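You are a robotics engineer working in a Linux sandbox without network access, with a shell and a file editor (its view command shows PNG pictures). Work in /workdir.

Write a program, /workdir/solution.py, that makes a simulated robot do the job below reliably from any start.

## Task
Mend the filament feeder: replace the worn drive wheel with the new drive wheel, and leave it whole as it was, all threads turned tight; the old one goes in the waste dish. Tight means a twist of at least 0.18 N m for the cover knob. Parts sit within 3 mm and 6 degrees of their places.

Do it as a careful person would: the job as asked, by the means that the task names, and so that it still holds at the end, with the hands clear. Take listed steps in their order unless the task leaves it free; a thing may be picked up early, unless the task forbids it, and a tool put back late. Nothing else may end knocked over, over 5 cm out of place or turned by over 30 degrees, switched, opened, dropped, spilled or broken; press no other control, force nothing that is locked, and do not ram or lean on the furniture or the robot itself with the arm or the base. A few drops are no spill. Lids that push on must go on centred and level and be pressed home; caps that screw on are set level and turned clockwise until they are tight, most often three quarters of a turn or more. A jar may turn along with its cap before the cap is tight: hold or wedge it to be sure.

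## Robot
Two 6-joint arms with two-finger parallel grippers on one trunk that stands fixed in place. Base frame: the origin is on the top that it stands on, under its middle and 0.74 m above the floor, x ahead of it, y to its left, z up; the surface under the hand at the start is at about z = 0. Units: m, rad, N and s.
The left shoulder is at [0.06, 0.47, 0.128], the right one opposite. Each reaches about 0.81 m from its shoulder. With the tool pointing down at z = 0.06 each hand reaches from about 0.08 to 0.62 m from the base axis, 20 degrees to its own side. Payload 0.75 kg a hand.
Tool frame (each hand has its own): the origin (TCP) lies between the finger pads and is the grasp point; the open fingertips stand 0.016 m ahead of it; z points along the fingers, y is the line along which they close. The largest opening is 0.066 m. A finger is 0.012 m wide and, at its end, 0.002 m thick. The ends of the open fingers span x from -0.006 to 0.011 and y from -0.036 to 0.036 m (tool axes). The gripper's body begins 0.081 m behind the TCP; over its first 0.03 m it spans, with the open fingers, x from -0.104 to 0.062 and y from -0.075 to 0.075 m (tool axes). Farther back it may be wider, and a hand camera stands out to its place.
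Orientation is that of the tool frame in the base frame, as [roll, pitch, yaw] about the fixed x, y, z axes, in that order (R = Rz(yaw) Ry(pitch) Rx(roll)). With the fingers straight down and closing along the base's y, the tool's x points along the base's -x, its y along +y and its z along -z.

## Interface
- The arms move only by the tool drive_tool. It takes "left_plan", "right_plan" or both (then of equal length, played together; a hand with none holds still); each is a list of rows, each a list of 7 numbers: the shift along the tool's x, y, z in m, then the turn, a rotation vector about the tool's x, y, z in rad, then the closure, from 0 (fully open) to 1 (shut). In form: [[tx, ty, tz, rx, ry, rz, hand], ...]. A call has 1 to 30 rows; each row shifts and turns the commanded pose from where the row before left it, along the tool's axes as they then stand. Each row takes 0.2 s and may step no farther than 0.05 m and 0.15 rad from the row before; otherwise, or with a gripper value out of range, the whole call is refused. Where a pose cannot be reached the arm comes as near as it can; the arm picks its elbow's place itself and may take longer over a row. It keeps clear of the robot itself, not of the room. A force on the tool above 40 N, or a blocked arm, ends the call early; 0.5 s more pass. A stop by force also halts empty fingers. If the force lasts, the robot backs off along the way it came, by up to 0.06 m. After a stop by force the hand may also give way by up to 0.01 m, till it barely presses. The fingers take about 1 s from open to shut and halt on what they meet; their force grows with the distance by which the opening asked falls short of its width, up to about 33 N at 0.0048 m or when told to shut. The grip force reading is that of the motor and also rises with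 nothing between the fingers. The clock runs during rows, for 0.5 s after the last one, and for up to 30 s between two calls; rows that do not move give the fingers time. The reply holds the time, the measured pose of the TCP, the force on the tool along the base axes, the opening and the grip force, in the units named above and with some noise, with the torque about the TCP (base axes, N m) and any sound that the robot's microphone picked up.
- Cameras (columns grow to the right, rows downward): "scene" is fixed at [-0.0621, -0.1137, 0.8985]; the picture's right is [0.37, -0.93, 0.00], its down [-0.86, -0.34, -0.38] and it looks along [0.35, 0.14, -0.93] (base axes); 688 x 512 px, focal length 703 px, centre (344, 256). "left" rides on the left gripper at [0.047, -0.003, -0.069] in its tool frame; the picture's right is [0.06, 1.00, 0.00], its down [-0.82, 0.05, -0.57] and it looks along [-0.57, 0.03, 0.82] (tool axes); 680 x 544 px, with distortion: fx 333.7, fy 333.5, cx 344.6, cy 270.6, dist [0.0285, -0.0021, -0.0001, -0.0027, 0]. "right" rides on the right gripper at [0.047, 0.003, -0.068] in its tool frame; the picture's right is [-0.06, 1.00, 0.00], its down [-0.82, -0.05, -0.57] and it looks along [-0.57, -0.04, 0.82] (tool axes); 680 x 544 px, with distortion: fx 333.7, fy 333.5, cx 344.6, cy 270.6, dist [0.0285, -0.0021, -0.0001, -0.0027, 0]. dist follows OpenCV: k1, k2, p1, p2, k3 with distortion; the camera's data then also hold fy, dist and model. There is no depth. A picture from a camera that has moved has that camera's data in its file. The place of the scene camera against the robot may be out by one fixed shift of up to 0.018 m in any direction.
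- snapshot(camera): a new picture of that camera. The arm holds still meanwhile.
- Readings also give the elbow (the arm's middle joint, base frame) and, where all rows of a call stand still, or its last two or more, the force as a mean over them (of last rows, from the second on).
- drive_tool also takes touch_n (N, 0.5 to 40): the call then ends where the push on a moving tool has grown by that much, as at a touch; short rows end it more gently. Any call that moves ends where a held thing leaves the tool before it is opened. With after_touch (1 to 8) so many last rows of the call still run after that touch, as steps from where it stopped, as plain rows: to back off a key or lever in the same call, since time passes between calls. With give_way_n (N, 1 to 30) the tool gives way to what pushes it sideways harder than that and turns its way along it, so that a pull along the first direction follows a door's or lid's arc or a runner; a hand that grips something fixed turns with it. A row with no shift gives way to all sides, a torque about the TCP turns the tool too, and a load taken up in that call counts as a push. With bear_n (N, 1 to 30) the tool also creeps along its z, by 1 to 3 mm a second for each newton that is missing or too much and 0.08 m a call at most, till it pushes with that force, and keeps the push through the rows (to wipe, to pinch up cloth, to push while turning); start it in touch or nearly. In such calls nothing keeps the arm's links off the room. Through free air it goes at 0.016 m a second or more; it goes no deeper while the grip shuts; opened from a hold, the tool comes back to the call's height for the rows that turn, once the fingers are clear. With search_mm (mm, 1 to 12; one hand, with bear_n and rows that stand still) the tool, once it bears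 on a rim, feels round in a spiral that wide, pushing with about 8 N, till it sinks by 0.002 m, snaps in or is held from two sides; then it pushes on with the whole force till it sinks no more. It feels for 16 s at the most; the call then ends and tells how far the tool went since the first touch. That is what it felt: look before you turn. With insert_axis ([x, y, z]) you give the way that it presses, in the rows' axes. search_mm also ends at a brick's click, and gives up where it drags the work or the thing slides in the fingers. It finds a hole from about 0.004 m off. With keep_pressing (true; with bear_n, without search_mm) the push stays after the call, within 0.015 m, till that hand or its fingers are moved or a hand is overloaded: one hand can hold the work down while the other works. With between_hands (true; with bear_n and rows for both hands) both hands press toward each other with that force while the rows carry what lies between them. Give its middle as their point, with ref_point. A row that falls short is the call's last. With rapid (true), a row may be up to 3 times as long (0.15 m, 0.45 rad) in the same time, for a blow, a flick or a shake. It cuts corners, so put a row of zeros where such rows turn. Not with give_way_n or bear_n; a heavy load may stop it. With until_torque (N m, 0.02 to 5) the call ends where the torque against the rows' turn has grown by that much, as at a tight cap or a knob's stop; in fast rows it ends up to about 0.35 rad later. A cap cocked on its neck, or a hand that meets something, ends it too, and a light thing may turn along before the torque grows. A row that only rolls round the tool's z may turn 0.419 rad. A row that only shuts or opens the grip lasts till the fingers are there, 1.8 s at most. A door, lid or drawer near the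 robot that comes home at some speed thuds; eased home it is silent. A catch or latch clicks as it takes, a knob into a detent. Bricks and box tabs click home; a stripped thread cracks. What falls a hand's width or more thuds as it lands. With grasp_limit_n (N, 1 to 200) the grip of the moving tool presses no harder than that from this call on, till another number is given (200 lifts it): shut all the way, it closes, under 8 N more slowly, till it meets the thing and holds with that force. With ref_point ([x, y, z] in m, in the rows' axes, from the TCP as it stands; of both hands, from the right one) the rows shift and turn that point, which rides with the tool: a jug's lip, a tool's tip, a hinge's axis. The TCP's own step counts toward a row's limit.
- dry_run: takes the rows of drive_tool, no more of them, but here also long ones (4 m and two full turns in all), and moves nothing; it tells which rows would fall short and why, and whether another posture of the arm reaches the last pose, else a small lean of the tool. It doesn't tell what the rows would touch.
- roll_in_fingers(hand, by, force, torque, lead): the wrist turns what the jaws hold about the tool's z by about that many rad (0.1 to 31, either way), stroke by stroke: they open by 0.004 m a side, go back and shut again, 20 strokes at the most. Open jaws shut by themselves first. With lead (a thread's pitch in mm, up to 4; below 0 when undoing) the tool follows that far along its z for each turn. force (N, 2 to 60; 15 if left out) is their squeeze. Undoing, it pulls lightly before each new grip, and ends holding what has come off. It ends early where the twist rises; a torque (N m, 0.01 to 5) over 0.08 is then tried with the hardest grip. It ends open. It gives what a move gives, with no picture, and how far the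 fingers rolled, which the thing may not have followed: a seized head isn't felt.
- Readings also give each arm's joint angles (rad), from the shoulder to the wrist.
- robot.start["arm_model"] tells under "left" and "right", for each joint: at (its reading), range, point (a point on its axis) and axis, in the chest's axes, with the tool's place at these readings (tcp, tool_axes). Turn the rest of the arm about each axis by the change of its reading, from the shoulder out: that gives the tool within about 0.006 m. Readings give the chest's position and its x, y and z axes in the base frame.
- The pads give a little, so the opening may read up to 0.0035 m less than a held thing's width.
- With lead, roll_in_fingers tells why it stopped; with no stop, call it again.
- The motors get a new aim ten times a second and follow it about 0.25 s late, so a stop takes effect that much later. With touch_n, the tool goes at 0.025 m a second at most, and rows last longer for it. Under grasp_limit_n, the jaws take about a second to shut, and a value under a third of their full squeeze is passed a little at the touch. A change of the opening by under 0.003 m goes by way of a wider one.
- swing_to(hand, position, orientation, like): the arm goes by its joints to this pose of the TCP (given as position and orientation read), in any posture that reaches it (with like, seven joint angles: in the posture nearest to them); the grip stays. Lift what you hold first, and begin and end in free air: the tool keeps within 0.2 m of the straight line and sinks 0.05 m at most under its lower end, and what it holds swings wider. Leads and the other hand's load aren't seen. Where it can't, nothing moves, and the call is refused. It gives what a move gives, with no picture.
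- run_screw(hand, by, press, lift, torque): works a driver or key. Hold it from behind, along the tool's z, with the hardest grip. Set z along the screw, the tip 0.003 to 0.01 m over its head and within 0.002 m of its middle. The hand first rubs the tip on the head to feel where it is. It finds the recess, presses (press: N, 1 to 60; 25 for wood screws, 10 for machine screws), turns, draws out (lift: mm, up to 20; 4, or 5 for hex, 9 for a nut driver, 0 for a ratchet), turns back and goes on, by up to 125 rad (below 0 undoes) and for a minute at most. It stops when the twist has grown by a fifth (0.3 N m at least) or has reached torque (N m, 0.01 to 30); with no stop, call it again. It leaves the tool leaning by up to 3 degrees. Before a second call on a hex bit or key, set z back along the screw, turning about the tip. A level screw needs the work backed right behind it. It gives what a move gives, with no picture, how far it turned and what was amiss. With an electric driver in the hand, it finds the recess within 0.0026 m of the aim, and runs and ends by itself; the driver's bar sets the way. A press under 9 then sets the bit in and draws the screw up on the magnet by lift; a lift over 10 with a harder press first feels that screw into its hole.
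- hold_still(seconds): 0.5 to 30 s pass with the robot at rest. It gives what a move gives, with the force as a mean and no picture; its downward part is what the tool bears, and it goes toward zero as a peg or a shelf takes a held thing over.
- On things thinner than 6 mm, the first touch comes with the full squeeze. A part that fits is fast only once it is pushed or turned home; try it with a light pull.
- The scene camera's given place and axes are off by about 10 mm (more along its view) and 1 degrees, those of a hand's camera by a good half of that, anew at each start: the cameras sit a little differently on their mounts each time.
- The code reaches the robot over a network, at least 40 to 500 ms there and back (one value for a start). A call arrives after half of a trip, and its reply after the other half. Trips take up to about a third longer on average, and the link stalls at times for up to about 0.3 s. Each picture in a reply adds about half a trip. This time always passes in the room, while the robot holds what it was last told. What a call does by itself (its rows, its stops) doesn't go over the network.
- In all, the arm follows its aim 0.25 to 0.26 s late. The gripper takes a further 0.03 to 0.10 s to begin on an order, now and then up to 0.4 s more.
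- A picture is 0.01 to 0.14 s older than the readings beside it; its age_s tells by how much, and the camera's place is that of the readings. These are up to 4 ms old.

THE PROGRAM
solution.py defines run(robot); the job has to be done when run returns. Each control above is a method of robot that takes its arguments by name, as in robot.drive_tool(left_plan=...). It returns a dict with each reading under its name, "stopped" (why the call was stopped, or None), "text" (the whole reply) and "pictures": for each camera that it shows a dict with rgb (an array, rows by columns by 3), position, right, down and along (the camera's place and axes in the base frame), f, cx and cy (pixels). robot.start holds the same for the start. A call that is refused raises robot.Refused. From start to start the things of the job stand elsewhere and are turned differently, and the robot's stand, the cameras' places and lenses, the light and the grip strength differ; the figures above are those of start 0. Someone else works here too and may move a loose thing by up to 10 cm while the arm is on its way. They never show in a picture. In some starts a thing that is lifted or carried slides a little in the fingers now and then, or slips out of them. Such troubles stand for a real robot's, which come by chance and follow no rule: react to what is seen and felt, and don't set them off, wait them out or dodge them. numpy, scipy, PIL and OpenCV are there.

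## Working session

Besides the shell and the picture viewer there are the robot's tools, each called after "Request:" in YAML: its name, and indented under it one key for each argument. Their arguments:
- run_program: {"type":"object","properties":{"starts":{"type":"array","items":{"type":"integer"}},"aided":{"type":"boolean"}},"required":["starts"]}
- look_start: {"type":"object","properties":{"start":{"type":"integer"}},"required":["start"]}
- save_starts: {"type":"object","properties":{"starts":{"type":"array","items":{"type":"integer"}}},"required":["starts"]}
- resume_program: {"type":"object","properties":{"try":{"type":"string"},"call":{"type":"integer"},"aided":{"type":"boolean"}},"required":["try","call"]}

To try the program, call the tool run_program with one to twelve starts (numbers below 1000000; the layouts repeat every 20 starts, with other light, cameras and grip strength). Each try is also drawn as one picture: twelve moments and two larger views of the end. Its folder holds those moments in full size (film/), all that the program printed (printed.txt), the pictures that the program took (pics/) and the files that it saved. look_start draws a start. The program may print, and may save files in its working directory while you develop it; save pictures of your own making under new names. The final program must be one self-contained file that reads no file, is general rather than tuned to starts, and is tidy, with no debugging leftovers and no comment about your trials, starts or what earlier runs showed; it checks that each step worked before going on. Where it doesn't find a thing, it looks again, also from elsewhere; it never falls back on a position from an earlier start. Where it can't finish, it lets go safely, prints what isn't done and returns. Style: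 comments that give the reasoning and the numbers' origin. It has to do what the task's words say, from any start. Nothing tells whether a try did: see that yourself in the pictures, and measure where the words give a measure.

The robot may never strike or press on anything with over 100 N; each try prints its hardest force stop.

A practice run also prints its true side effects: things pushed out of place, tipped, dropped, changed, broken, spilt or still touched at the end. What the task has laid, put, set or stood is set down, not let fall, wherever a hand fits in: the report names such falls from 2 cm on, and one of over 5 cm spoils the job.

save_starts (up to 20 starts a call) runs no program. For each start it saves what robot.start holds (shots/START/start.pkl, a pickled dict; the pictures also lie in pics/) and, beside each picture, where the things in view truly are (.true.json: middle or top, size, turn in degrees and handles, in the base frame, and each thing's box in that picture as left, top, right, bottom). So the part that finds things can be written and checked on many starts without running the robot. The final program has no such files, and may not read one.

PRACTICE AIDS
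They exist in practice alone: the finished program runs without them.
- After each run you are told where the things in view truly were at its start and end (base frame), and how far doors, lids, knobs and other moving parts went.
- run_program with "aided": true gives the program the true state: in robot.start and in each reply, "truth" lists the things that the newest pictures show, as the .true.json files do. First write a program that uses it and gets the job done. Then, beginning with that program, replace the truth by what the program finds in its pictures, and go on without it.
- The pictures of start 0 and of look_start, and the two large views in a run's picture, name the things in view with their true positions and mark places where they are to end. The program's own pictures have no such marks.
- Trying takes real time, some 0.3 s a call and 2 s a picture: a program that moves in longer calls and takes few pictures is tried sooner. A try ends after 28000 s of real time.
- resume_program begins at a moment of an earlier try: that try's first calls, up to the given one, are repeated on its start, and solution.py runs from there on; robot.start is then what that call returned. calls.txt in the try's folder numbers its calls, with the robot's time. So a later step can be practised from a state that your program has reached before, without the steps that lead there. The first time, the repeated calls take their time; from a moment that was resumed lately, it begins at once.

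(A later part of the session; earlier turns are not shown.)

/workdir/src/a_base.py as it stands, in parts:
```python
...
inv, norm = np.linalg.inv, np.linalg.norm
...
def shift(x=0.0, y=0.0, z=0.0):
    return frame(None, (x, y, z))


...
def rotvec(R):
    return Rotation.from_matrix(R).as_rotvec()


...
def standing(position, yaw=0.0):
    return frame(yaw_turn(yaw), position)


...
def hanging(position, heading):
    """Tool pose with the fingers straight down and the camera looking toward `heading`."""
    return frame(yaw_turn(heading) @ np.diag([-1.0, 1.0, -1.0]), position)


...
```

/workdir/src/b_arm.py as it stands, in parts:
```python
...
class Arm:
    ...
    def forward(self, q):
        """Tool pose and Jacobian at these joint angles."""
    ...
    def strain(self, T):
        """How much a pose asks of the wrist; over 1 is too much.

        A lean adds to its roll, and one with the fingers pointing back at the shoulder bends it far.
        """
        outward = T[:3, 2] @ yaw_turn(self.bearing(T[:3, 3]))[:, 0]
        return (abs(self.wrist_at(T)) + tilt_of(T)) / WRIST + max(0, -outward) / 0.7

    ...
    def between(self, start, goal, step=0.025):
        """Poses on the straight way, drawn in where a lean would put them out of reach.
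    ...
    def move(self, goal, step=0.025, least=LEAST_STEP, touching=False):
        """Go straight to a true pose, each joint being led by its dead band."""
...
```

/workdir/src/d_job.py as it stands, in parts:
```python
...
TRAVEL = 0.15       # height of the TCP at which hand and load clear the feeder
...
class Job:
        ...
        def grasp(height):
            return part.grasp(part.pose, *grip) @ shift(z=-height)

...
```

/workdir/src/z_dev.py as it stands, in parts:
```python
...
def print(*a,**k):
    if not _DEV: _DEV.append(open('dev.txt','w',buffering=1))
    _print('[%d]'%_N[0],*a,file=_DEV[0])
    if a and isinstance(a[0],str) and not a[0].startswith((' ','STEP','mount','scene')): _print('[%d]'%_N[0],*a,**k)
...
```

Request:
run_program:
  starts: [800,801,802,803,804,805,806,807,808,809,810,811]

```text
start 800: the program ran to its end; ended at 808 s after 453 calls; force stops 0; side effects: none; picture: runs/055_start800/film.png
truly, at the start (base frame, m): filament feeder middle [0.204, 0.061, 0.05], turned 53.0 degrees; new drive wheel middle [0.347, 0.132, 0.008], turned 132.0 degrees; feeder cover middle [0.205, 0.06, 0.082], turned 53.0 degrees; cover knob middle [0.22, 0.048, 0.092], turned 53.0 degrees; worn drive wheel middle [0.204, 0.061, 0.068], turned 53.0 degrees; waste top [0.293, -0.105, 0.004], turned 18.0 degrees; spares dish middle [0.24, 0.253, 0.007], turned 99.0 degrees; waste dish middle [0.293, -0.105, 0.011], turned 18.0 degrees
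truly, at the end (base frame, m): filament feeder middle [0.21, 0.059, 0.05], turned 46.0 degrees; new drive wheel middle [0.21, 0.059, 0.068], turned 146.0 degrees; feeder cover middle [0.211, 0.058, 0.082], turned 46.0 degrees; cover knob middle [0.225, 0.045, 0.092], turned -172.0 degrees; worn drive wheel middle [0.297, -0.102, 0.012], turned 21.0 degrees; waste top [0.294, -0.103, 0.004], turned 18.0 degrees; spares dish middle [0.24, 0.253, 0.007], turned 99.0 degrees; green wiping cloth middle [0.294, -0.732, 0.023], its own corners [[0.333, -0.837, 0.002], [0.329, -0.749, 0.001], [0.229, -0.653, 0.001], [0.322, -0.778, 0.024]], 18% lying open; waste dish middle [0.294, -0.103, 0.011], turned 18.0 degrees
Done.

start 801: the program ran to its end; ended at 758 s after 480 calls; force stops 0; side effects: none; picture: runs/055_start801/film.png
truly, at the start (base frame, m): filament feeder middle [0.211, -0.014, 0.05], turned 120.0 degrees; new drive wheel middle [0.227, 0.134, 0.008], turned 85.0 degrees; feeder cover middle [0.212, -0.013, 0.082], turned 120.0 degrees; cover knob middle [0.228, -0.004, 0.092], turned 120.0 degrees; worn drive wheel middle [0.211, -0.014, 0.068], turned 120.0 degrees; waste top [0.269, -0.185, 0.004], turned 72.0 degrees; waste dish middle [0.269, -0.185, 0.011], turned 72.0 degrees; spares dish middle [0.325, 0.2, 0.007], turned 67.0 degrees
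truly, at the end (base frame, m): filament feeder middle [0.214, -0.014, 0.05], turned 122.0 degrees; new drive wheel middle [0.214, -0.014, 0.068], turned -103.0 degrees; feeder cover middle [0.215, -0.013, 0.082], turned 122.0 degrees; cover knob middle [0.231, -0.003, 0.092], turned 123.0 degrees; worn drive wheel middle [0.27, -0.183, 0.012], turned 81.0 degrees; waste top [0.269, -0.185, 0.004], turned 72.0 degrees; spares dish middle [0.325, 0.2, 0.007], turned 67.0 degrees; waste dish middle [0.269, -0.185, 0.011], turned 72.0 degrees
Trouble: the right arm stopped: stopped in row 7 (right hand): the held thing left the tool; the commanded pose is now the measured one.
Trouble: the right arm stopped: stopped in row 7 (right hand): the held thing left the tool; the commanded pose is now the measured one.
Done.

start 802: the program ran to its end; ended at 817 s after 449 calls; force stops 0; side effects: none; picture: runs/055_start802/film.png
truly, at the start (base frame, m): filament feeder middle [0.209, -0.031, 0.05], turned 59.0 degrees; new drive wheel middle [0.064, 0.184, 0.008], turned 18.0 degrees; feeder cover middle [0.21, -0.031, 0.082], turned 59.0 degrees; cover knob middle [0.226, -0.042, 0.092], turned 59.0 degrees; worn drive wheel middle [0.209, -0.031, 0.068], turned 59.0 degrees; waste top [0.192, -0.23, 0.004], turned 87.0 degrees; waste dish middle [0.192, -0.23, 0.011], turned 87.0 degrees; spares dish middle [0.213, 0.242, 0.007], turned 97.0 degrees
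truly, at the end (base frame, m): filament feeder middle [0.212, -0.031, 0.05], turned 60.0 degrees; new drive wheel middle [0.212, -0.031, 0.068], turned 79.0 degrees; feeder cover middle [0.212, -0.031, 0.082], turned 60.0 degrees; cover knob middle [0.229, -0.041, 0.092], turned 177.0 degrees; worn drive wheel middle [0.197, -0.226, 0.012], turned -91.0 degrees; waste top [0.193, -0.229, 0.004], turned 87.0 degrees; spares dish middle [0.213, 0.242, 0.007], turned 97.0 degrees; waste dish middle [0.193, -0.229, 0.011], turned 87.0 degrees
Done.

start 803: the program ran to its end; ended at 833 s after 460 calls; force stops 0; side effects: none; picture: runs/055_start803/film.png
truly, at the start (base frame, m): filament feeder middle [0.167, -0.008, 0.05], turned 99.0 degrees; new drive wheel middle [0.274, 0.238, 0.008], turned -49.0 degrees; feeder cover middle [0.168, -0.008, 0.082], turned 99.0 degrees; cover knob middle [0.188, -0.005, 0.092], turned 99.0 degrees; worn drive wheel middle [0.167, -0.008, 0.068], turned 99.0 degrees; waste top [0.155, -0.229, 0.004], turned 75.0 degrees; waste dish middle [0.155, -0.229, 0.011], turned 75.0 degrees; spares dish middle [0.145, 0.211, 0.007], turned 107.0 degrees
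truly, at the end (base frame, m): filament feeder middle [0.174, -0.01, 0.05], turned 95.0 degrees; new drive wheel middle [0.174, -0.01, 0.068], turned 22.0 degrees; feeder cover middle [0.175, -0.01, 0.082], turned 95.0 degrees; cover knob middle [0.195, -0.008, 0.092], turned -148.0 degrees; worn drive wheel middle [0.159, -0.225, 0.012], turned 63.0 degrees; waste top [0.155, -0.229, 0.004], turned 75.0 degrees; waste dish middle [0.155, -0.229, 0.011], turned 75.0 degrees; spares dish middle [0.145, 0.211, 0.007], turned 107.0 degrees
Done.

start 804: the program ran to its end; ended at 666 s after 439 calls; force stops 0; side effects: none; picture: runs/055_start804/film.png
truly, at the start (base frame, m): filament feeder middle [0.148, 0.016, 0.05], turned 72.0 degrees; new drive wheel middle [0.15, -0.103, 0.008], turned 180.0 degrees; feeder cover middle [0.149, 0.015, 0.082], turned 72.0 degrees; cover knob middle [0.167, 0.009, 0.092], turned 72.0 degrees; worn drive wheel middle [0.148, 0.016, 0.068], turned 72.0 degrees; waste top [0.199, -0.28, 0.004], turned 56.0 degrees; spares dish middle [0.144, 0.183, 0.007], turned 62.0 degrees; waste dish middle [0.199, -0.28, 0.011], turned 56.0 degrees
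truly, at the end (base frame, m): filament feeder middle [0.151, 0.015, 0.05], turned 70.0 degrees; new drive wheel middle [0.151, 0.015, 0.068], turned 135.0 degrees; feeder cover middle [0.152, 0.014, 0.082], turned 70.0 degrees; cover knob middle [0.171, 0.008, 0.092], turned -1.0 degrees; worn drive wheel middle [0.199, -0.27, 0.012], turned 62.0 degrees; waste top [0.2, -0.279, 0.004], turned 56.0 degrees; waste dish middle [0.2, -0.279, 0.011], turned 56.0 degrees; spares dish middle [0.144, 0.183, 0.007], turned 62.0 degrees
Done.

start 805: the program ran to its end; ended at 762 s after 456 calls; force stops 0; side effects: none; picture: runs/055_start805/film.png
truly, at the start (base frame, m): filament feeder middle [0.173, 0.004, 0.05], turned -46.0 degrees; new drive wheel middle [0.289, 0.028, 0.008], turned -51.0 degrees; feeder cover middle [0.172, 0.003, 0.082], turned -46.0 degrees; cover knob middle [0.158, -0.01, 0.092], turned -46.0 degrees; worn drive wheel middle [0.173, 0.004, 0.068], turned -46.0 degrees; waste top [0.226, 0.223, 0.004], turned -111.0 degrees; waste dish middle [0.226, 0.223, 0.011], turned -111.0 degrees; spares dish middle [0.197, -0.247, 0.007], turned -53.0 degrees
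truly, at the end (base frame, m): filament feeder middle [0.172, 0.003, 0.05], turned -45.0 degrees; new drive wheel middle [0.172, 0.003, 0.068], turned 53.0 degrees; feeder cover middle [0.172, 0.002, 0.082], turned -44.0 degrees; cover knob middle [0.158, -0.012, 0.092], turned 20.0 degrees; worn drive wheel middle [0.229, 0.221, 0.012], turned -115.0 degrees; waste top [0.226, 0.222, 0.004], turned -111.0 degrees; spares dish middle [0.197, -0.247, 0.007], turned -53.0 degrees; waste dish middle [0.226, 0.222, 0.011], turned -111.0 degrees
Done.

start 806: the program ran to its end; ended at 890 s after 477 calls; force stops 0; side effects: none; picture: runs/055_start806/film.png
truly, at the start (base frame, m): filament feeder middle [0.356, -0.095, 0.05], turned 88.0 degrees; new drive wheel middle [0.234, 0.176, 0.008], turned 68.0 degrees; feeder cover middle [0.357, -0.095, 0.082], turned 88.0 degrees; cover knob middle [0.376, -0.096, 0.092], turned 88.0 degrees; worn drive wheel middle [0.356, -0.095, 0.068], turned 88.0 degrees; waste top [0.308, -0.247, 0.004], turned 54.0 degrees; waste dish middle [0.308, -0.247, 0.011], turned 54.0 degrees; spares dish middle [0.356, 0.165, 0.007], turned 109.0 degrees
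truly, at the end (base frame, m): filament feeder middle [0.359, -0.098, 0.05], turned 86.0 degrees; new drive wheel middle [0.36, -0.097, 0.068], turned -77.0 degrees; feeder cover middle [0.36, -0.098, 0.082], turned 86.0 degrees; cover knob middle [0.38, -0.099, 0.092], turned -156.0 degrees; worn drive wheel middle [0.312, -0.244, 0.012], turned 70.0 degrees; waste top [0.309, -0.247, 0.004], turned 54.0 degrees; waste dish middle [0.309, -0.247, 0.011], turned 54.0 degrees; spares dish middle [0.356, 0.165, 0.007], turned 109.0 degrees
Done.

start 807: the program ran to its end; ended at 843 s after 474 calls; force stops 0; side effects: none; picture: runs/055_start807/film.png
truly, at the start (base frame, m): filament feeder middle [0.214, -0.014, 0.05], turned 118.0 degrees; new drive wheel middle [0.226, 0.235, 0.008], turned -170.0 degrees; feeder cover middle [0.215, -0.014, 0.082], turned 118.0 degrees; cover knob middle [0.232, -0.005, 0.092], turned 118.0 degrees; worn drive wheel middle [0.214, -0.014, 0.068], turned 118.0 degrees; waste top [0.227, -0.291, 0.004], turned 96.0 degrees; spares dish middle [0.303, 0.139, 0.007], turned 83.0 degrees; waste dish middle [0.227, -0.291, 0.011], turned 96.0 degrees
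truly, at the end (base frame, m): filament feeder middle [0.217, -0.015, 0.05], turned 119.0 degrees; new drive wheel middle [0.217, -0.014, 0.068], turned 105.0 degrees; feeder cover middle [0.218, -0.014, 0.082], turned 119.0 degrees; cover knob middle [0.235, -0.005, 0.092], turned -112.0 degrees; worn drive wheel middle [0.227, -0.286, 0.012], turned 80.0 degrees; waste top [0.228, -0.29, 0.004], turned 96.0 degrees; waste dish middle [0.228, -0.29, 0.011], turned 96.0 degrees; spares dish middle [0.303, 0.139, 0.007], turned 83.0 degrees
Trouble: the new wheel is not where it was.
Trouble: the right arm stopped: stopped in row 7 (right hand): the held thing left the tool; the commanded pose is now the measured one.
Done.

start 808: the program ran to its end; ended at 825 s after 576 calls; force stops 0; side effects: none; picture: runs/055_start808/film.png
truly, at the start (base frame, m): filament feeder middle [0.145, 0.0, 0.05], turned -54.0 degrees; new drive wheel middle [0.079, -0.213, 0.008], turned -143.0 degrees; feeder cover middle [0.144, 0.0, 0.082], turned -54.0 degrees; cover knob middle [0.128, -0.012, 0.092], turned -54.0 degrees; worn drive wheel middle [0.145, 0.0, 0.068], turned -54.0 degrees; waste top [0.141, 0.213, 0.004], turned -89.0 degrees; waste dish middle [0.141, 0.213, 0.011], turned -89.0 degrees; spares dish middle [0.212, -0.3, 0.007], turned -83.0 degrees
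truly, at the end (base frame, m): filament feeder middle [0.14, -0.003, 0.05], turned -49.0 degrees; new drive wheel middle [0.14, -0.003, 0.068], turned 178.0 degrees; feeder cover middle [0.139, -0.004, 0.082], turned -49.0 degrees; cover knob middle [0.124, -0.016, 0.092], turned -97.0 degrees; worn drive wheel middle [0.146, 0.208, 0.012], turned -88.0 degrees; waste top [0.141, 0.212, 0.004], turned -89.0 degrees; spares dish middle [0.212, -0.3, 0.007], turned -83.0 degrees; waste dish middle [0.141, 0.212, 0.011], turned -89.0 degrees
Trouble: the cover is not where it was.
Done.

start 809: the program ran to its end; ended at 680 s after 455 calls; force stops 0; side effects: none; picture: runs/055_start809/film.png
truly, at the start (base frame, m): filament feeder middle [0.346, -0.071, 0.05], turned 90.0 degrees; new drive wheel middle [0.157, 0.015, 0.008], turned 85.0 degrees; feeder cover middle [0.347, -0.071, 0.082], turned 90.0 degrees; cover knob middle [0.367, -0.071, 0.092], turned 90.0 degrees; worn drive wheel middle [0.346, -0.071, 0.068], turned 90.0 degrees; waste top [0.232, -0.277, 0.004], turned 65.0 degrees; waste dish middle [0.232, -0.277, 0.011], turned 65.0 degrees; spares dish middle [0.329, 0.188, 0.007], turned 80.0 degrees
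truly, at the end (base frame, m): filament feeder middle [0.353, -0.074, 0.05], turned 95.0 degrees; new drive wheel middle [0.353, -0.073, 0.068], turned 3.0 degrees; feeder cover middle [0.354, -0.073, 0.082], turned 95.0 degrees; cover knob middle [0.373, -0.072, 0.092], turned 35.0 degrees; worn drive wheel middle [0.233, -0.274, 0.012], turned 68.0 degrees; waste top [0.233, -0.275, 0.004], turned 65.0 degrees; waste dish middle [0.233, -0.275, 0.011], turned 65.0 degrees; spares dish middle [0.329, 0.188, 0.007], turned 80.0 degrees
Done.

start 810: the program ran to its end; ended at 974 s after 511 calls; force stops 0; side effects: none; picture: runs/055_start810/film.png
truly, at the start (base frame, m): filament feeder middle [0.233, -0.06, 0.05], turned 49.0 degrees; new drive wheel middle [0.254, 0.157, 0.014], turned -22.0 degrees; feeder cover middle [0.233, -0.061, 0.082], turned 49.0 degrees; cover knob middle [0.248, -0.073, 0.092], turned 49.0 degrees; worn drive wheel middle [0.233, -0.06, 0.068], turned 49.0 degrees; waste top [0.252, -0.237, 0.004], turned 82.0 degrees; spares dish middle [0.226, 0.142, 0.007], turned 106.0 degrees; waste dish middle [0.252, -0.237, 0.011], turned 82.0 degrees
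truly, at the end (base frame, m): filament feeder middle [0.242, -0.06, 0.05], turned 56.0 degrees; new drive wheel middle [0.242, -0.06, 0.068], turned 63.0 degrees; feeder cover middle [0.243, -0.061, 0.082], turned 57.0 degrees; cover knob middle [0.259, -0.072, 0.092], turned -171.0 degrees; worn drive wheel middle [0.255, -0.233, 0.012], turned -92.0 degrees; waste top [0.252, -0.237, 0.004], turned 82.0 degrees; waste dish middle [0.252, -0.237, 0.011], turned 82.0 degrees; spares dish middle [0.226, 0.142, 0.007], turned 106.0 degrees
Trouble: the new wheel is not where it was.
Trouble: the right arm stopped: stopped in row 1 (right hand): the held thing left the tool; the commanded pose is now the measured one.
Done.

start 811: the program ran to its end; ended at 917 s after 507 calls; force stops 0; side effects: none; picture: runs/055_start811/film.png
truly, at the start (base frame, m): filament feeder middle [0.326, 0.031, 0.05], turned -50.0 degrees; new drive wheel middle [0.29, -0.163, 0.008], turned 20.0 degrees; feeder cover middle [0.325, 0.03, 0.082], turned -50.0 degrees; cover knob middle [0.31, 0.018, 0.092], turned -50.0 degrees; worn drive wheel middle [0.326, 0.031, 0.068], turned -50.0 degrees; waste top [0.13, 0.172, 0.004], turned -78.0 degrees; waste dish middle [0.13, 0.172, 0.011], turned -78.0 degrees; spares dish middle [0.174, -0.294, 0.007], turned -112.0 degrees
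truly, at the end (base frame, m): filament feeder middle [0.324, 0.03, 0.05], turned -52.0 degrees; new drive wheel middle [0.323, 0.03, 0.068], turned -8.0 degrees; feeder cover middle [0.323, 0.029, 0.082], turned -52.0 degrees; cover knob middle [0.307, 0.017, 0.092], turned 58.0 degrees; worn drive wheel middle [0.134, 0.169, 0.012], turned 114.0 degrees; waste top [0.13, 0.17, 0.004], turned -78.0 degrees; spares dish middle [0.174, -0.294, 0.007], turned -112.0 degrees; cloth tray middle [0.388, 0.675, 0.013], turned -90.0 degrees; waste dish middle [0.13, 0.17, 0.011], turned -78.0 degrees
Done.
```

```bash
cd /workdir; for s in 801 807 810; do echo $s; grep -n -i "left the tool\|stopped" runs/055_start$s/calls.txt | cut -c1-200 | grep -v -i torque | head; done; head -5 runs/055_start801/calls.txt | cut -c1-200; cat pv.py
```

```text
801
807
810
1 3.2 s drive_tool
2 4.5 s drive_tool
3 4.6 s snapshot
4 6.5 s drive_tool
5 8.0 s drive_tool
"""pv.py RUN first last [crop] : sheet of the hand pictures of those calls (works without log.pkl)"""
import glob,os,json,sys
from PIL import Image, ImageDraw
run,a,b=sys.argv[1],int(sys.argv[2]),int(sys.argv[3])
box=eval(sys.argv[4]) if len(sys.argv)>4 else (0,0,680,544)
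calls=[l.split() for l in open(f'runs/{run}/calls.txt')]
snaps=[c for c in calls if c[3]=='snapshot']
pics=[p for p in sorted(glob.glob(f'runs/{run}/pics/*.png'),key=lambda p:int(os.path.basename(p).split('_')[0])) if not os.path.basename(p).startswith('000')]
sel=[(c,p) for c,p in zip(snaps[len(snaps)-len(pics):],pics) if a<=int(c[0])<=b]
W=450;H=int(W*(box[3]-box[1])/(box[2]-box[0]));n=min(4,len(sel))
im=Image.new('RGB',(W*n,H*((len(sel)+n-1)//n)))
for i,(c,p) in enumerate(sel):
    q=Image.open(p).crop(box).resize((W,H),Image.LANCZOS);ImageDraw.Draw(q).text((5,5),c[0],fill=(255,255,0));im.paste(q,((i%n)*W,(i//n)*H))
    print(c[0],c[1],os.path.basename(p),json.load(open(p[:-4]+'.json'))['position'])
im.save('my/a.png')
```

View /workdir/runs/055_start801/film.png

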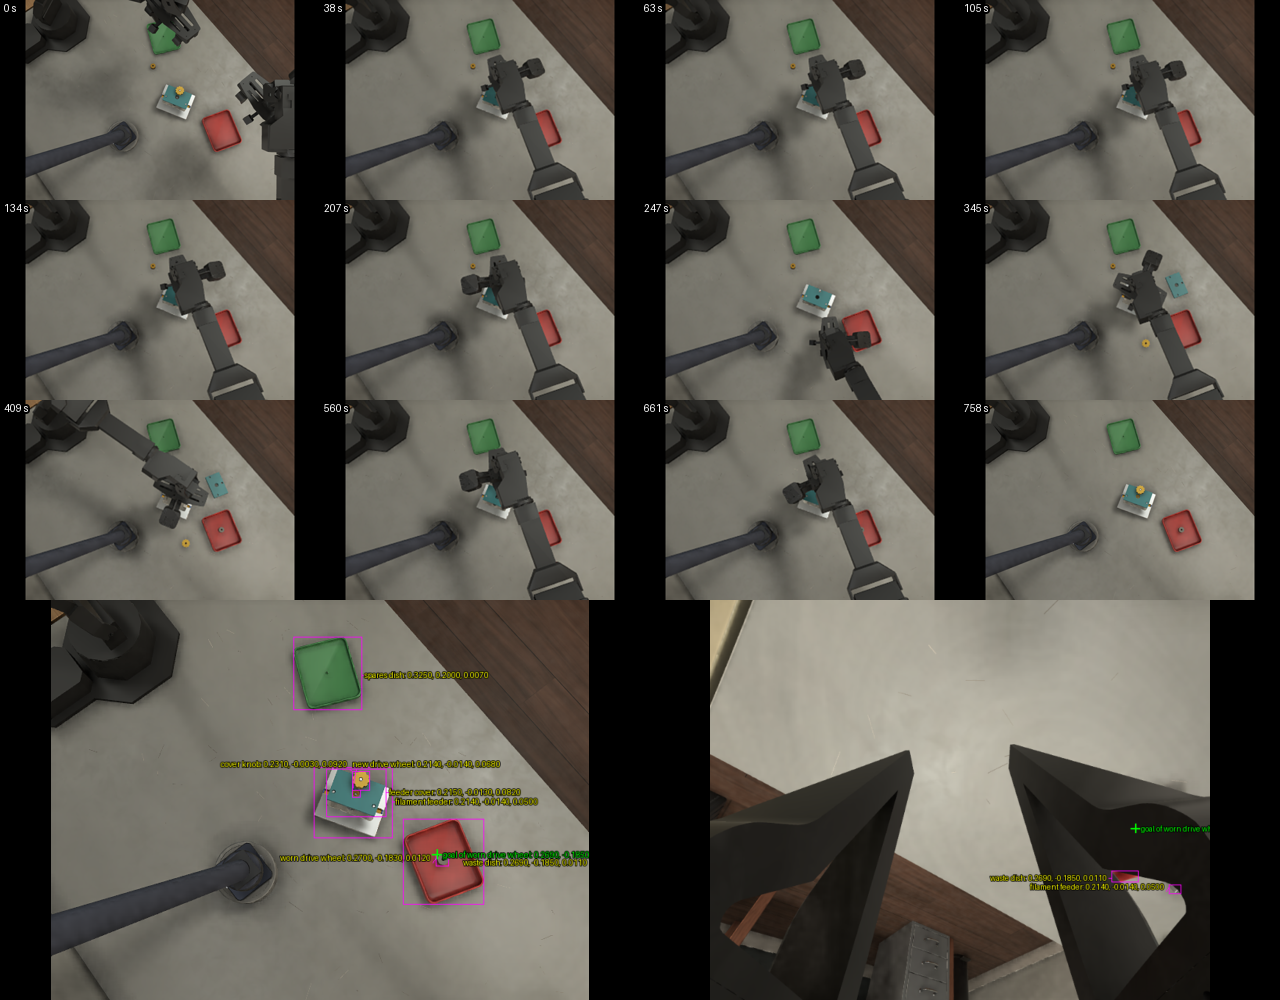

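Request:
run_program:
  starts: [812,813,814,815,816,817,818,819,824,828,833,839]

```text
start 812: the program ran to its end; ended at 714 s after 465 calls; force stops 0; side effects: none; picture: runs/056_start812/film.png
truly, at the start (base frame, m): filament feeder middle [0.228, -0.024, 0.05], turned 139.0 degrees; new drive wheel middle [0.219, 0.183, 0.008], turned 71.0 degrees; feeder cover middle [0.228, -0.023, 0.082], turned 139.0 degrees; cover knob middle [0.241, -0.008, 0.092], turned 139.0 degrees; worn drive wheel middle [0.228, -0.024, 0.068], turned 139.0 degrees; waste top [0.302, -0.221, 0.004], turned 101.0 degrees; waste dish middle [0.302, -0.221, 0.011], turned 101.0 degrees; spares dish middle [0.309, 0.177, 0.007], turned 77.0 degrees
truly, at the end (base frame, m): filament feeder middle [0.228, -0.022, 0.05], turned 138.0 degrees; new drive wheel middle [0.228, -0.022, 0.068], turned 6.0 degrees; feeder cover middle [0.229, -0.022, 0.082], turned 138.0 degrees; cover knob middle [0.242, -0.007, 0.092], turned -100.0 degrees; worn drive wheel middle [0.306, -0.219, 0.012], turned 117.0 degrees; waste top [0.303, -0.22, 0.004], turned 101.0 degrees; waste dish middle [0.303, -0.22, 0.011], turned 101.0 degrees; green wiping cloth middle [0.344, -0.732, 0.023], its own corners [[0.383, -0.837, 0.002], [0.379, -0.749, 0.001], [0.279, -0.653, 0.001], [0.372, -0.778, 0.024]], 18% lying open; spares dish middle [0.309, 0.177, 0.007], turned 77.0 degrees; cloth tray middle [0.062, -0.725, 0.013], turned 90.0 degrees
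Trouble: the new wheel is not where it was.
Done.

start 813: the program ran to its end; ended at 800 s after 490 calls; force stops 0; side effects: none; picture: runs/056_start813/film.png
truly, at the start (base frame, m): filament feeder middle [0.36, -0.088, 0.05], turned 72.0 degrees; new drive wheel middle [0.128, 0.223, 0.008], turned 152.0 degrees; feeder cover middle [0.361, -0.088, 0.082], turned 72.0 degrees; cover knob middle [0.379, -0.094, 0.092], turned 72.0 degrees; worn drive wheel middle [0.36, -0.088, 0.068], turned 72.0 degrees; waste top [0.247, -0.253, 0.004], turned 68.0 degrees; waste dish middle [0.247, -0.253, 0.011], turned 68.0 degrees; spares dish middle [0.276, 0.187, 0.007], turned 73.0 degrees
truly, at the end (base frame, m): filament feeder middle [0.362, -0.089, 0.05], turned 72.0 degrees; new drive wheel middle [0.362, -0.089, 0.068], turned 27.0 degrees; feeder cover middle [0.363, -0.09, 0.082], turned 72.0 degrees; cover knob middle [0.381, -0.096, 0.092], turned -156.0 degrees; worn drive wheel middle [0.25, -0.249, 0.012], turned 67.0 degrees; waste top [0.249, -0.25, 0.004], turned 68.0 degrees; waste dish middle [0.249, -0.25, 0.011], turned 68.0 degrees; spares dish middle [0.276, 0.187, 0.007], turned 73.0 degrees
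Trouble: the right arm stopped: stopped in row 7 (right hand): the held thing left the tool; the commanded pose is now the measured one.
Done.

start 814: the program ran to its end; ended at 758 s after 456 calls; force stops 0; side effects: none; picture: runs/056_start814/film.png
truly, at the start (base frame, m): filament feeder middle [0.277, -0.024, 0.05], turned 58.0 degrees; new drive wheel middle [0.125, 0.089, 0.008], turned -76.0 degrees; feeder cover middle [0.278, -0.025, 0.082], turned 58.0 degrees; cover knob middle [0.295, -0.035, 0.092], turned 58.0 degrees; worn drive wheel middle [0.277, -0.024, 0.068], turned 58.0 degrees; waste top [0.321, -0.25, 0.004], turned 93.0 degrees; spares dish middle [0.273, 0.245, 0.007], turned 113.0 degrees; waste dish middle [0.321, -0.25, 0.011], turned 93.0 degrees
truly, at the end (base frame, m): filament feeder middle [0.28, -0.025, 0.05], turned 59.0 degrees; new drive wheel middle [0.28, -0.025, 0.068], turned -29.0 degrees; feeder cover middle [0.281, -0.025, 0.082], turned 59.0 degrees; cover knob middle [0.298, -0.035, 0.092], turned 162.0 degrees; worn drive wheel middle [0.331, -0.248, 0.012], turned -92.0 degrees; waste top [0.322, -0.249, 0.004], turned 93.0 degrees; waste dish middle [0.322, -0.249, 0.011], turned 93.0 degrees; spares dish middle [0.273, 0.245, 0.007], turned 113.0 degrees; green wiping cloth middle [0.344, -0.732, 0.023], its own corners [[0.383, -0.837, 0.002], [0.379, -0.749, 0.001], [0.279, -0.653, 0.001], [0.372, -0.778, 0.024]], 18% lying open; cloth tray middle [0.062, -0.725, 0.013], turned 90.0 degrees
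Done.

start 815: the program ran to its end; ended at 851 s after 469 calls; force stops 0; side effects: none; picture: runs/056_start815/film.png
truly, at the start (base frame, m): filament feeder middle [0.251, -0.042, 0.05], turned 101.0 degrees; new drive wheel middle [0.356, -0.071, 0.008], turned 40.0 degrees; feeder cover middle [0.252, -0.042, 0.082], turned 101.0 degrees; cover knob middle [0.271, -0.038, 0.092], turned 101.0 degrees; worn drive wheel middle [0.251, -0.042, 0.068], turned 101.0 degrees; waste top [0.294, -0.251, 0.004], turned 82.0 degrees; spares dish middle [0.332, 0.169, 0.007], turned 103.0 degrees; waste dish middle [0.294, -0.251, 0.011], turned 82.0 degrees
truly, at the end (base frame, m): filament feeder middle [0.263, -0.043, 0.05], turned 106.0 degrees; new drive wheel middle [0.263, -0.043, 0.068], turned -1.0 degrees; feeder cover middle [0.263, -0.042, 0.082], turned 107.0 degrees; cover knob middle [0.282, -0.037, 0.092], turned -148.0 degrees; worn drive wheel middle [0.294, -0.245, 0.012], turned 80.0 degrees; waste top [0.294, -0.25, 0.004], turned 82.0 degrees; waste dish middle [0.294, -0.25, 0.011], turned 82.0 degrees; spares dish middle [0.332, 0.169, 0.007], turned 103.0 degrees
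Trouble: the new wheel is not where it was.
Done.

start 816: the program ran to its end; ended at 808 s after 462 calls; force stops 0; side effects: none; picture: runs/056_start816/film.png
truly, at the start (base frame, m): filament feeder middle [0.229, -0.051, 0.05], turned 39.0 degrees; new drive wheel middle [0.339, 0.189, 0.008], turned 176.0 degrees; feeder cover middle [0.23, -0.052, 0.082], turned 39.0 degrees; cover knob middle [0.242, -0.067, 0.092], turned 39.0 degrees; worn drive wheel middle [0.229, -0.051, 0.068], turned 39.0 degrees; waste top [0.25, -0.217, 0.004], turned 67.0 degrees; waste dish middle [0.25, -0.217, 0.011], turned 67.0 degrees; spares dish middle [0.231, 0.167, 0.007], turned 61.0 degrees
truly, at the end (base frame, m): filament feeder middle [0.232, -0.052, 0.05], turned 40.0 degrees; new drive wheel middle [0.232, -0.052, 0.068], turned 146.0 degrees; feeder cover middle [0.232, -0.053, 0.082], turned -140.0 degrees; cover knob middle [0.245, -0.068, 0.092], turned 133.0 degrees; worn drive wheel middle [0.253, -0.216, 0.012], turned -99.0 degrees; waste top [0.25, -0.216, 0.004], turned 67.0 degrees; waste dish middle [0.25, -0.216, 0.011], turned 67.0 degrees; spares dish middle [0.231, 0.167, 0.007], turned 61.0 degrees
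Trouble: the right arm stopped: stopped in row 3 (right hand): the held thing left the tool; the commanded pose is now the measured one.
Done.

start 817: the program ran to its end; ended at 613 s after 433 calls; force stops 0; side effects: none; picture: runs/056_start817/film.png
truly, at the start (base frame, m): filament feeder middle [0.136, -0.071, 0.05], turned 72.0 degrees; new drive wheel middle [0.137, 0.093, 0.008], turned 44.0 degrees; feeder cover middle [0.137, -0.072, 0.082], turned 72.0 degrees; cover knob middle [0.155, -0.078, 0.092], turned 72.0 degrees; waste top [0.258, -0.227, 0.004], turned 103.0 degrees; waste dish middle [0.258, -0.227, 0.011], turned 103.0 degrees; spares dish middle [0.259, 0.185, 0.007], turned 118.0 degrees
truly, at the end (base frame, m): filament feeder middle [0.136, -0.071, 0.05], turned 72.0 degrees; new drive wheel middle [0.136, -0.071, 0.068], turned -127.0 degrees; feeder cover middle [0.058, -0.308, 0.004], turned 37.0 degrees; cover knob middle [0.281, -0.106, 0.007], turned -104.0 degrees; worn drive wheel middle [0.259, -0.219, 0.012], turned 116.0 degrees; waste top [0.258, -0.226, 0.004], turned 103.0 degrees; waste dish middle [0.258, -0.226, 0.011], turned 103.0 degrees; spares dish middle [0.259, 0.185, 0.007], turned 118.0 degrees; green wiping cloth middle [0.294, -0.782, 0.023], its own corners [[0.333, -0.887, 0.002], [0.329, -0.799, 0.001], [0.229, -0.703, 0.001], [0.322, -0.828, 0.024]], 18% lying open; cloth tray middle [0.012, -0.775, 0.013], turned 90.0 degrees
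Trouble: the right arm stopped: stopped in row 7 (right hand): the held thing left the tool; the commanded pose is now the measured one.
Trouble: the fingers missed the cover.
Trouble: the fingers missed the cover.
Trouble: the fingers missed the cover.
Trouble: the fingers missed the cover.
Trouble: the fingers missed the cover.
Giving up: the fingers missed the cover.
Not done: the cover is not on its seat; the knob is not on its seat; the knob has not been tightened.

start 818: the program ran to its end; ended at 698 s after 443 calls; force stops 0; side effects: none; picture: runs/056_start818/film.png
truly, at the start (base frame, m): filament feeder middle [0.308, -0.013, 0.05], turned 108.0 degrees; new drive wheel middle [0.28, 0.18, 0.014], turned 58.0 degrees; feeder cover middle [0.309, -0.012, 0.082], turned 108.0 degrees; cover knob middle [0.328, -0.007, 0.092], turned 108.0 degrees; worn drive wheel middle [0.308, -0.013, 0.068], turned 108.0 degrees; waste top [0.261, -0.168, 0.004], turned 88.0 degrees; waste dish middle [0.261, -0.168, 0.011], turned 88.0 degrees; spares dish middle [0.298, 0.14, 0.007], turned 102.0 degrees
truly, at the end (base frame, m): filament feeder middle [0.312, -0.013, 0.05], turned 109.0 degrees; new drive wheel middle [0.312, -0.014, 0.068], turned -20.0 degrees; feeder cover middle [0.313, -0.013, 0.082], turned 109.0 degrees; cover knob middle [0.331, -0.007, 0.092], turned -49.0 degrees; worn drive wheel middle [0.265, -0.163, 0.012], turned 90.0 degrees; waste top [0.262, -0.167, 0.004], turned 88.0 degrees; waste dish middle [0.262, -0.167, 0.011], turned 88.0 degrees; spares dish middle [0.298, 0.14, 0.007], turned 102.0 degrees
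Done.

start 819: the program ran to its end; ended at 712 s after 510 calls; force stops 0; side effects: none; picture: runs/056_start819/film.png
truly, at the start (base frame, m): filament feeder middle [0.367, -0.028, 0.05], turned 122.0 degrees; new drive wheel middle [0.289, 0.228, 0.014], turned -78.0 degrees; feeder cover middle [0.368, -0.028, 0.082], turned 122.0 degrees; cover knob middle [0.385, -0.017, 0.092], turned 122.0 degrees; worn drive wheel middle [0.367, -0.028, 0.068], turned 122.0 degrees; waste top [0.3, -0.206, 0.004], turned 82.0 degrees; spares dish middle [0.3, 0.188, 0.007], turned 64.0 degrees; waste dish middle [0.3, -0.206, 0.011], turned 82.0 degrees
truly, at the end (base frame, m): filament feeder middle [0.368, -0.027, 0.05], turned 122.0 degrees; new drive wheel middle [0.368, -0.027, 0.068], turned 171.0 degrees; feeder cover middle [0.369, -0.026, 0.082], turned 122.0 degrees; cover knob middle [0.385, -0.017, 0.092], turned -71.0 degrees; worn drive wheel middle [0.302, -0.202, 0.012], turned 174.0 degrees; waste top [0.301, -0.205, 0.004], turned 82.0 degrees; waste dish middle [0.301, -0.205, 0.011], turned 82.0 degrees; spares dish middle [0.3, 0.188, 0.007], turned 64.0 degrees; cloth tray middle [0.112, -0.725, 0.013], turned 90.0 degrees
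Trouble: the right arm stopped: stopped in row 7 (right hand): the held thing left the tool; the commanded pose is now the measured one.
Done.

start 824: the program ran to its end; ended at 708 s after 459 calls; force stops 0; side effects: none; picture: runs/056_start824/film.png
truly, at the start (base frame, m): filament feeder middle [0.148, 0.016, 0.05], turned 72.0 degrees; new drive wheel middle [0.15, -0.103, 0.008], turned 180.0 degrees; feeder cover middle [0.149, 0.015, 0.082], turned 72.0 degrees; cover knob middle [0.167, 0.009, 0.092], turned 72.0 degrees; worn drive wheel middle [0.148, 0.016, 0.068], turned 72.0 degrees; waste top [0.199, -0.28, 0.004], turned 56.0 degrees; spares dish middle [0.144, 0.183, 0.007], turned 62.0 degrees; waste dish middle [0.199, -0.28, 0.011], turned 56.0 degrees
truly, at the end (base frame, m): filament feeder middle [0.164, 0.017, 0.05], turned 60.0 degrees; new drive wheel middle [0.163, 0.017, 0.068], turned 131.0 degrees; feeder cover middle [0.164, 0.016, 0.082], turned 60.0 degrees; cover knob middle [0.181, 0.007, 0.092], turned -12.0 degrees; worn drive wheel middle [0.197, -0.277, 0.012], turned 76.0 degrees; waste top [0.2, -0.278, 0.004], turned 56.0 degrees; waste dish middle [0.2, -0.278, 0.011], turned 56.0 degrees; spares dish middle [0.144, 0.183, 0.007], turned 62.0 degrees
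Done.

start 828: the program ran to its end; ended at 1014 s after 603 calls; force stops 0; side effects: none; picture: runs/056_start828/film.png
truly, at the start (base frame, m): filament feeder middle [0.145, 0.0, 0.05], turned -54.0 degrees; new drive wheel middle [0.079, -0.213, 0.008], turned -143.0 degrees; feeder cover middle [0.144, 0.0, 0.082], turned -54.0 degrees; cover knob middle [0.128, -0.012, 0.092], turned -54.0 degrees; worn drive wheel middle [0.145, 0.0, 0.068], turned -54.0 degrees; waste top [0.141, 0.213, 0.004], turned -89.0 degrees; waste dish middle [0.141, 0.213, 0.011], turned -89.0 degrees; spares dish middle [0.212, -0.3, 0.007], turned -83.0 degrees
truly, at the end (base frame, m): filament feeder middle [0.145, 0.0, 0.05], turned -54.0 degrees; new drive wheel middle [0.145, -0.001, 0.068], turned 174.0 degrees; feeder cover middle [0.144, -0.002, 0.082], turned -54.0 degrees; cover knob middle [0.128, -0.013, 0.092], turned -149.0 degrees; worn drive wheel middle [0.144, 0.209, 0.012], turned -79.0 degrees; waste top [0.141, 0.211, 0.004], turned -89.0 degrees; spares dish middle [0.212, -0.3, 0.007], turned -83.0 degrees; waste dish middle [0.141, 0.211, 0.011], turned -89.0 degrees
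Trouble: the right arm stopped: stopped in row 7 (right hand): the held thing left the tool; the commanded pose is now the measured one.
Done.

start 833: the program ran to its end; ended at 813 s after 485 calls; force stops 0; side effects: none; picture: runs/056_start833/film.png
truly, at the start (base frame, m): filament feeder middle [0.36, -0.088, 0.05], turned 72.0 degrees; new drive wheel middle [0.128, 0.223, 0.008], turned 152.0 degrees; feeder cover middle [0.361, -0.088, 0.082], turned 72.0 degrees; cover knob middle [0.379, -0.094, 0.092], turned 72.0 degrees; worn drive wheel middle [0.36, -0.088, 0.068], turned 72.0 degrees; waste top [0.247, -0.253, 0.004], turned 68.0 degrees; waste dish middle [0.247, -0.253, 0.011], turned 68.0 degrees; spares dish middle [0.276, 0.187, 0.007], turned 73.0 degrees
truly, at the end (base frame, m): filament feeder middle [0.363, -0.093, 0.05], turned 66.0 degrees; new drive wheel middle [0.363, -0.093, 0.068], turned 20.0 degrees; feeder cover middle [0.363, -0.094, 0.082], turned 66.0 degrees; cover knob middle [0.382, -0.102, 0.092], turned -176.0 degrees; worn drive wheel middle [0.251, -0.248, 0.012], turned 160.0 degrees; waste top [0.25, -0.251, 0.004], turned 68.0 degrees; waste dish middle [0.25, -0.251, 0.011], turned 68.0 degrees; spares dish middle [0.276, 0.187, 0.007], turned 73.0 degrees
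Done.

start 839: the program ran to its end; ended at 872 s after 530 calls; force stops 0; side effects: none; picture: runs/056_start839/film.png
truly, at the start (base frame, m): filament feeder middle [0.367, -0.028, 0.05], turned 122.0 degrees; new drive wheel middle [0.289, 0.228, 0.014], turned -78.0 degrees; feeder cover middle [0.368, -0.028, 0.082], turned 122.0 degrees; cover knob middle [0.385, -0.017, 0.092], turned 122.0 degrees; worn drive wheel middle [0.367, -0.028, 0.068], turned 122.0 degrees; waste top [0.3, -0.206, 0.004], turned 82.0 degrees; waste dish middle [0.3, -0.206, 0.011], turned 82.0 degrees; spares dish middle [0.3, 0.188, 0.007], turned 64.0 degrees
truly, at the end (base frame, m): filament feeder middle [0.368, -0.028, 0.05], turned 122.0 degrees; new drive wheel middle [0.368, -0.028, 0.068], turned 166.0 degrees; feeder cover middle [0.368, -0.028, 0.082], turned 122.0 degrees; cover knob middle [0.385, -0.017, 0.092], turned 177.0 degrees; worn drive wheel middle [0.303, -0.2, 0.012], turned 86.0 degrees; waste top [0.302, -0.204, 0.004], turned 82.0 degrees; waste dish middle [0.302, -0.204, 0.011], turned 82.0 degrees; green wiping cloth middle [0.394, -0.732, 0.023], its own corners [[0.433, -0.837, 0.002], [0.429, -0.749, 0.001], [0.329, -0.653, 0.001], [0.422, -0.778, 0.024]], 18% lying open; spares dish middle [0.3, 0.188, 0.007], turned 64.0 degrees
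Trouble: the fingers missed the knob.
Done.
```

```bash
cd /workdir; cat src/a_base.py src/b_arm.py src/c_things.py src/d_job.py > solution.py; cat >> solution.py <<'EOF'

def run(robot):
    import json
    J=Job(robot);a=J.arm=J.arms[1];J.feeder.pose=standing((.2,.05,0));c=J.cover;out=[];seen=set()
    a.move(hanging((.2,-.3,.16),.9))
    def dry(poses):
        last,rows=a.forward(a.q+a.slack)[0],[]
        for T in poses:
            st=inv(last)@T;rows.append([*map(float,st[:3,3]),*map(float,rotvec(st[:3,:3])),0.]);last=T
        return robot.dry_run(right_plan=rows)
    for bearing,span,yaw in [(90,.162,37),(90,.162,0),(90,.162,90),(90,.19,0),(45,.16,0),(45,.16,135),(90,.14,90),(90,.14,37),(120,.17,30),(0,.16,90)]:
        b=np.radians(bearing);pose=standing((*(a.shoulder[:2]+span*np.array([np.cos(b),np.sin(b)])),0),np.radians(yaw));line=[]
        for h in(0,np.pi):
            for lean in(-45,-30,-15,0,15,30,45):
                T=c.grasp(pose,h,np.radians(lean));up=T@shift(z=-.04);top=shift(z=TRAVEL-up[2,3])@up
                way=a.between(a.pose,top,.05);r=dry(way[::-3][::-1]+[up,T]);t=r['text']
                if len(seen)<4 and t[:30] not in seen:seen.add(t[:30]);print({k:v for k,v in r.items() if k!='pictures'})
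                out.append((bearing,span,yaw,float(h),lean,t,a.strain(T),T.tolist()))
    json.dump(out,open('dry.json','w'))
EOF
python3 -m py_compile solution.py
```

```text
(no output)
```

Request:
run_program:
  starts: [0]
  aided: true

```text
start 0: the program ran to its end; ended at 48 s after 141 calls; force stops 0; side effects: none; picture: runs/057_start0/film.png
truly, at the start (base frame, m): filament feeder middle [0.204, 0.061, 0.05], turned 53.0 degrees; new drive wheel middle [0.347, 0.132, 0.008], turned 132.0 degrees; feeder cover middle [0.205, 0.06, 0.082], turned 53.0 degrees; cover knob middle [0.22, 0.048, 0.092], turned 53.0 degrees; worn drive wheel middle [0.204, 0.061, 0.068], turned 53.0 degrees; waste top [0.293, -0.105, 0.004], turned 18.0 degrees; waste dish middle [0.293, -0.105, 0.011], turned 18.0 degrees; spares dish middle [0.24, 0.253, 0.007], turned 99.0 degrees
truly, at the end (base frame, m): filament feeder middle [0.204, 0.061, 0.05], turned 53.0 degrees; new drive wheel middle [0.347, 0.132, 0.008], turned 132.0 degrees; feeder cover middle [0.205, 0.06, 0.082], turned 53.0 degrees; cover knob middle [0.22, 0.048, 0.092], turned 53.0 degrees; worn drive wheel middle [0.204, 0.061, 0.068], turned 53.0 degrees; waste top [0.293, -0.105, 0.004], turned 18.0 degrees; waste dish middle [0.293, -0.105, 0.011], turned 18.0 degrees; spares dish middle [0.24, 0.253, 0.007], turned 99.0 degrees
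63 m and 0.0 rad; no clear posture reaches the last pose from here)", 'right hand would fall short': "row 4, 5 (row 4: the arm would meet the robot's body; short by 0.063 m and 0.0 rad; no clear posture reaches the last pose from here)", 'truth': [{'name': 'filament feeder', 'centre': [0.204, 0.061, 0.05], 'size': [0.11, 0.09, 0.099], 'yaw': 53.0, 'tilt': 0, 'foot_top_z': [0.0, 0.099]}, {'name': 'new drive wheel', 'centre': [0.347, 0.132, 0.008], 'size': [0.018, 0.018, 0.015], 'yaw': 132.0, 'tilt': 0, 'foot_top_z': [0.0, 0.015]}, {'name': 'feeder cover', 'centre': [0.205, 0.06, 0.082], 'size': [0.08, 0.052, 0.008], 'yaw': 53.0, 'tilt': 0, 'foot_top_z': [0.078, 0.086]}, {'name': 'cover knob', 'centre': [0.22, 0.048, 0.092], 'size': [0.027, 0.027, 0.013], 'yaw': 53.0, 'tilt': 0, 'foot_top_z': [0.086, 0.099]}, {'name': 'worn drive wheel', 'centre': [0.204, 0.061, 0.068], 'size': [0.018, 0.018, 0.015], 'yaw': 53.0, 'tilt': 0, 'foot_top_z': [0.06, 0.075]}, {'name': 'waste', 'top': [0.293, -0.105, 0.004], 'size': [0.114, 0.094], 'yaw': 18.0}, {'name': 'waste dish', 'centre': [0.293, -0.105, 0.011], 'size': [0.12, 0.1, 0.022], 'yaw': 18.0, 'tilt': 0, 'foot_top_z': [0.0, 0.022]}, {'name': 'spares dish', 'centre': [0.24, 0.253, 0.007], 'size': [0.12, 0.1, 0.013], 'yaw': 99.0, 'tilt': 0, 'foot_top_z': [0.0, 0.013]}]}
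{'stopped': None, 'text': 'every row is in reach', 'every row is in reach': '', 'truth': [{'name': 'filament feeder', 'centre': [0.204, 0.061, 0.05], 'size': [0.11, 0.09, 0.099], 'yaw': 53.0, 'tilt': 0, 'foot_top_z': [0.0, 0.099]}, {'name': 'new drive wheel', 'centre': [0.347, 0.132, 0.008], 'size': [0.018, 0.018, 0.015], 'yaw': 132.0, 'tilt': 0, 'foot_top_z': [0.0, 0.015]}, {'name': 'feeder cover', 'centre': [0.205, 0.06, 0.082], 'size': [0.08, 0.052, 0.008], 'yaw': 53.0, 'tilt': 0, 'foot_top_z': [0.078, 0.086]}, {'name': 'cover knob', 'centre': [0.22, 0.048, 0.092], 'size': [0.027, 0.027, 0.013], 'yaw': 53.0, 'tilt': 0, 'foot_top_z': [0.086, 0.099]}, {'name': 'worn drive wheel', 'centre': [0.204, 0.061, 0.068], 'size': [0.018, 0.018, 0.015], 'yaw': 53.0, 'tilt': 0, 'foot_top_z': [0.06, 0.075]}, {'name': 'waste', 'top': [0.293, -0.105, 0.004], 'size': [0.114, 0.094], 'yaw': 18.0}, {'name': 'waste dish', 'centre': [0.293, -0.105, 0.011], 'size': [0.12, 0.1, 0.022], 'yaw': 18.0, 'tilt': 0, 'foot_top_z': [0.0, 0.022]}, {'name': 'spares dish', 'centre': [0.24, 0.253, 0.007], 'size': [0.12, 0.1, 0.013], 'yaw': 99.0, 'tilt': 0, 'foot_top_z': [0.0, 0.013]}]}
```

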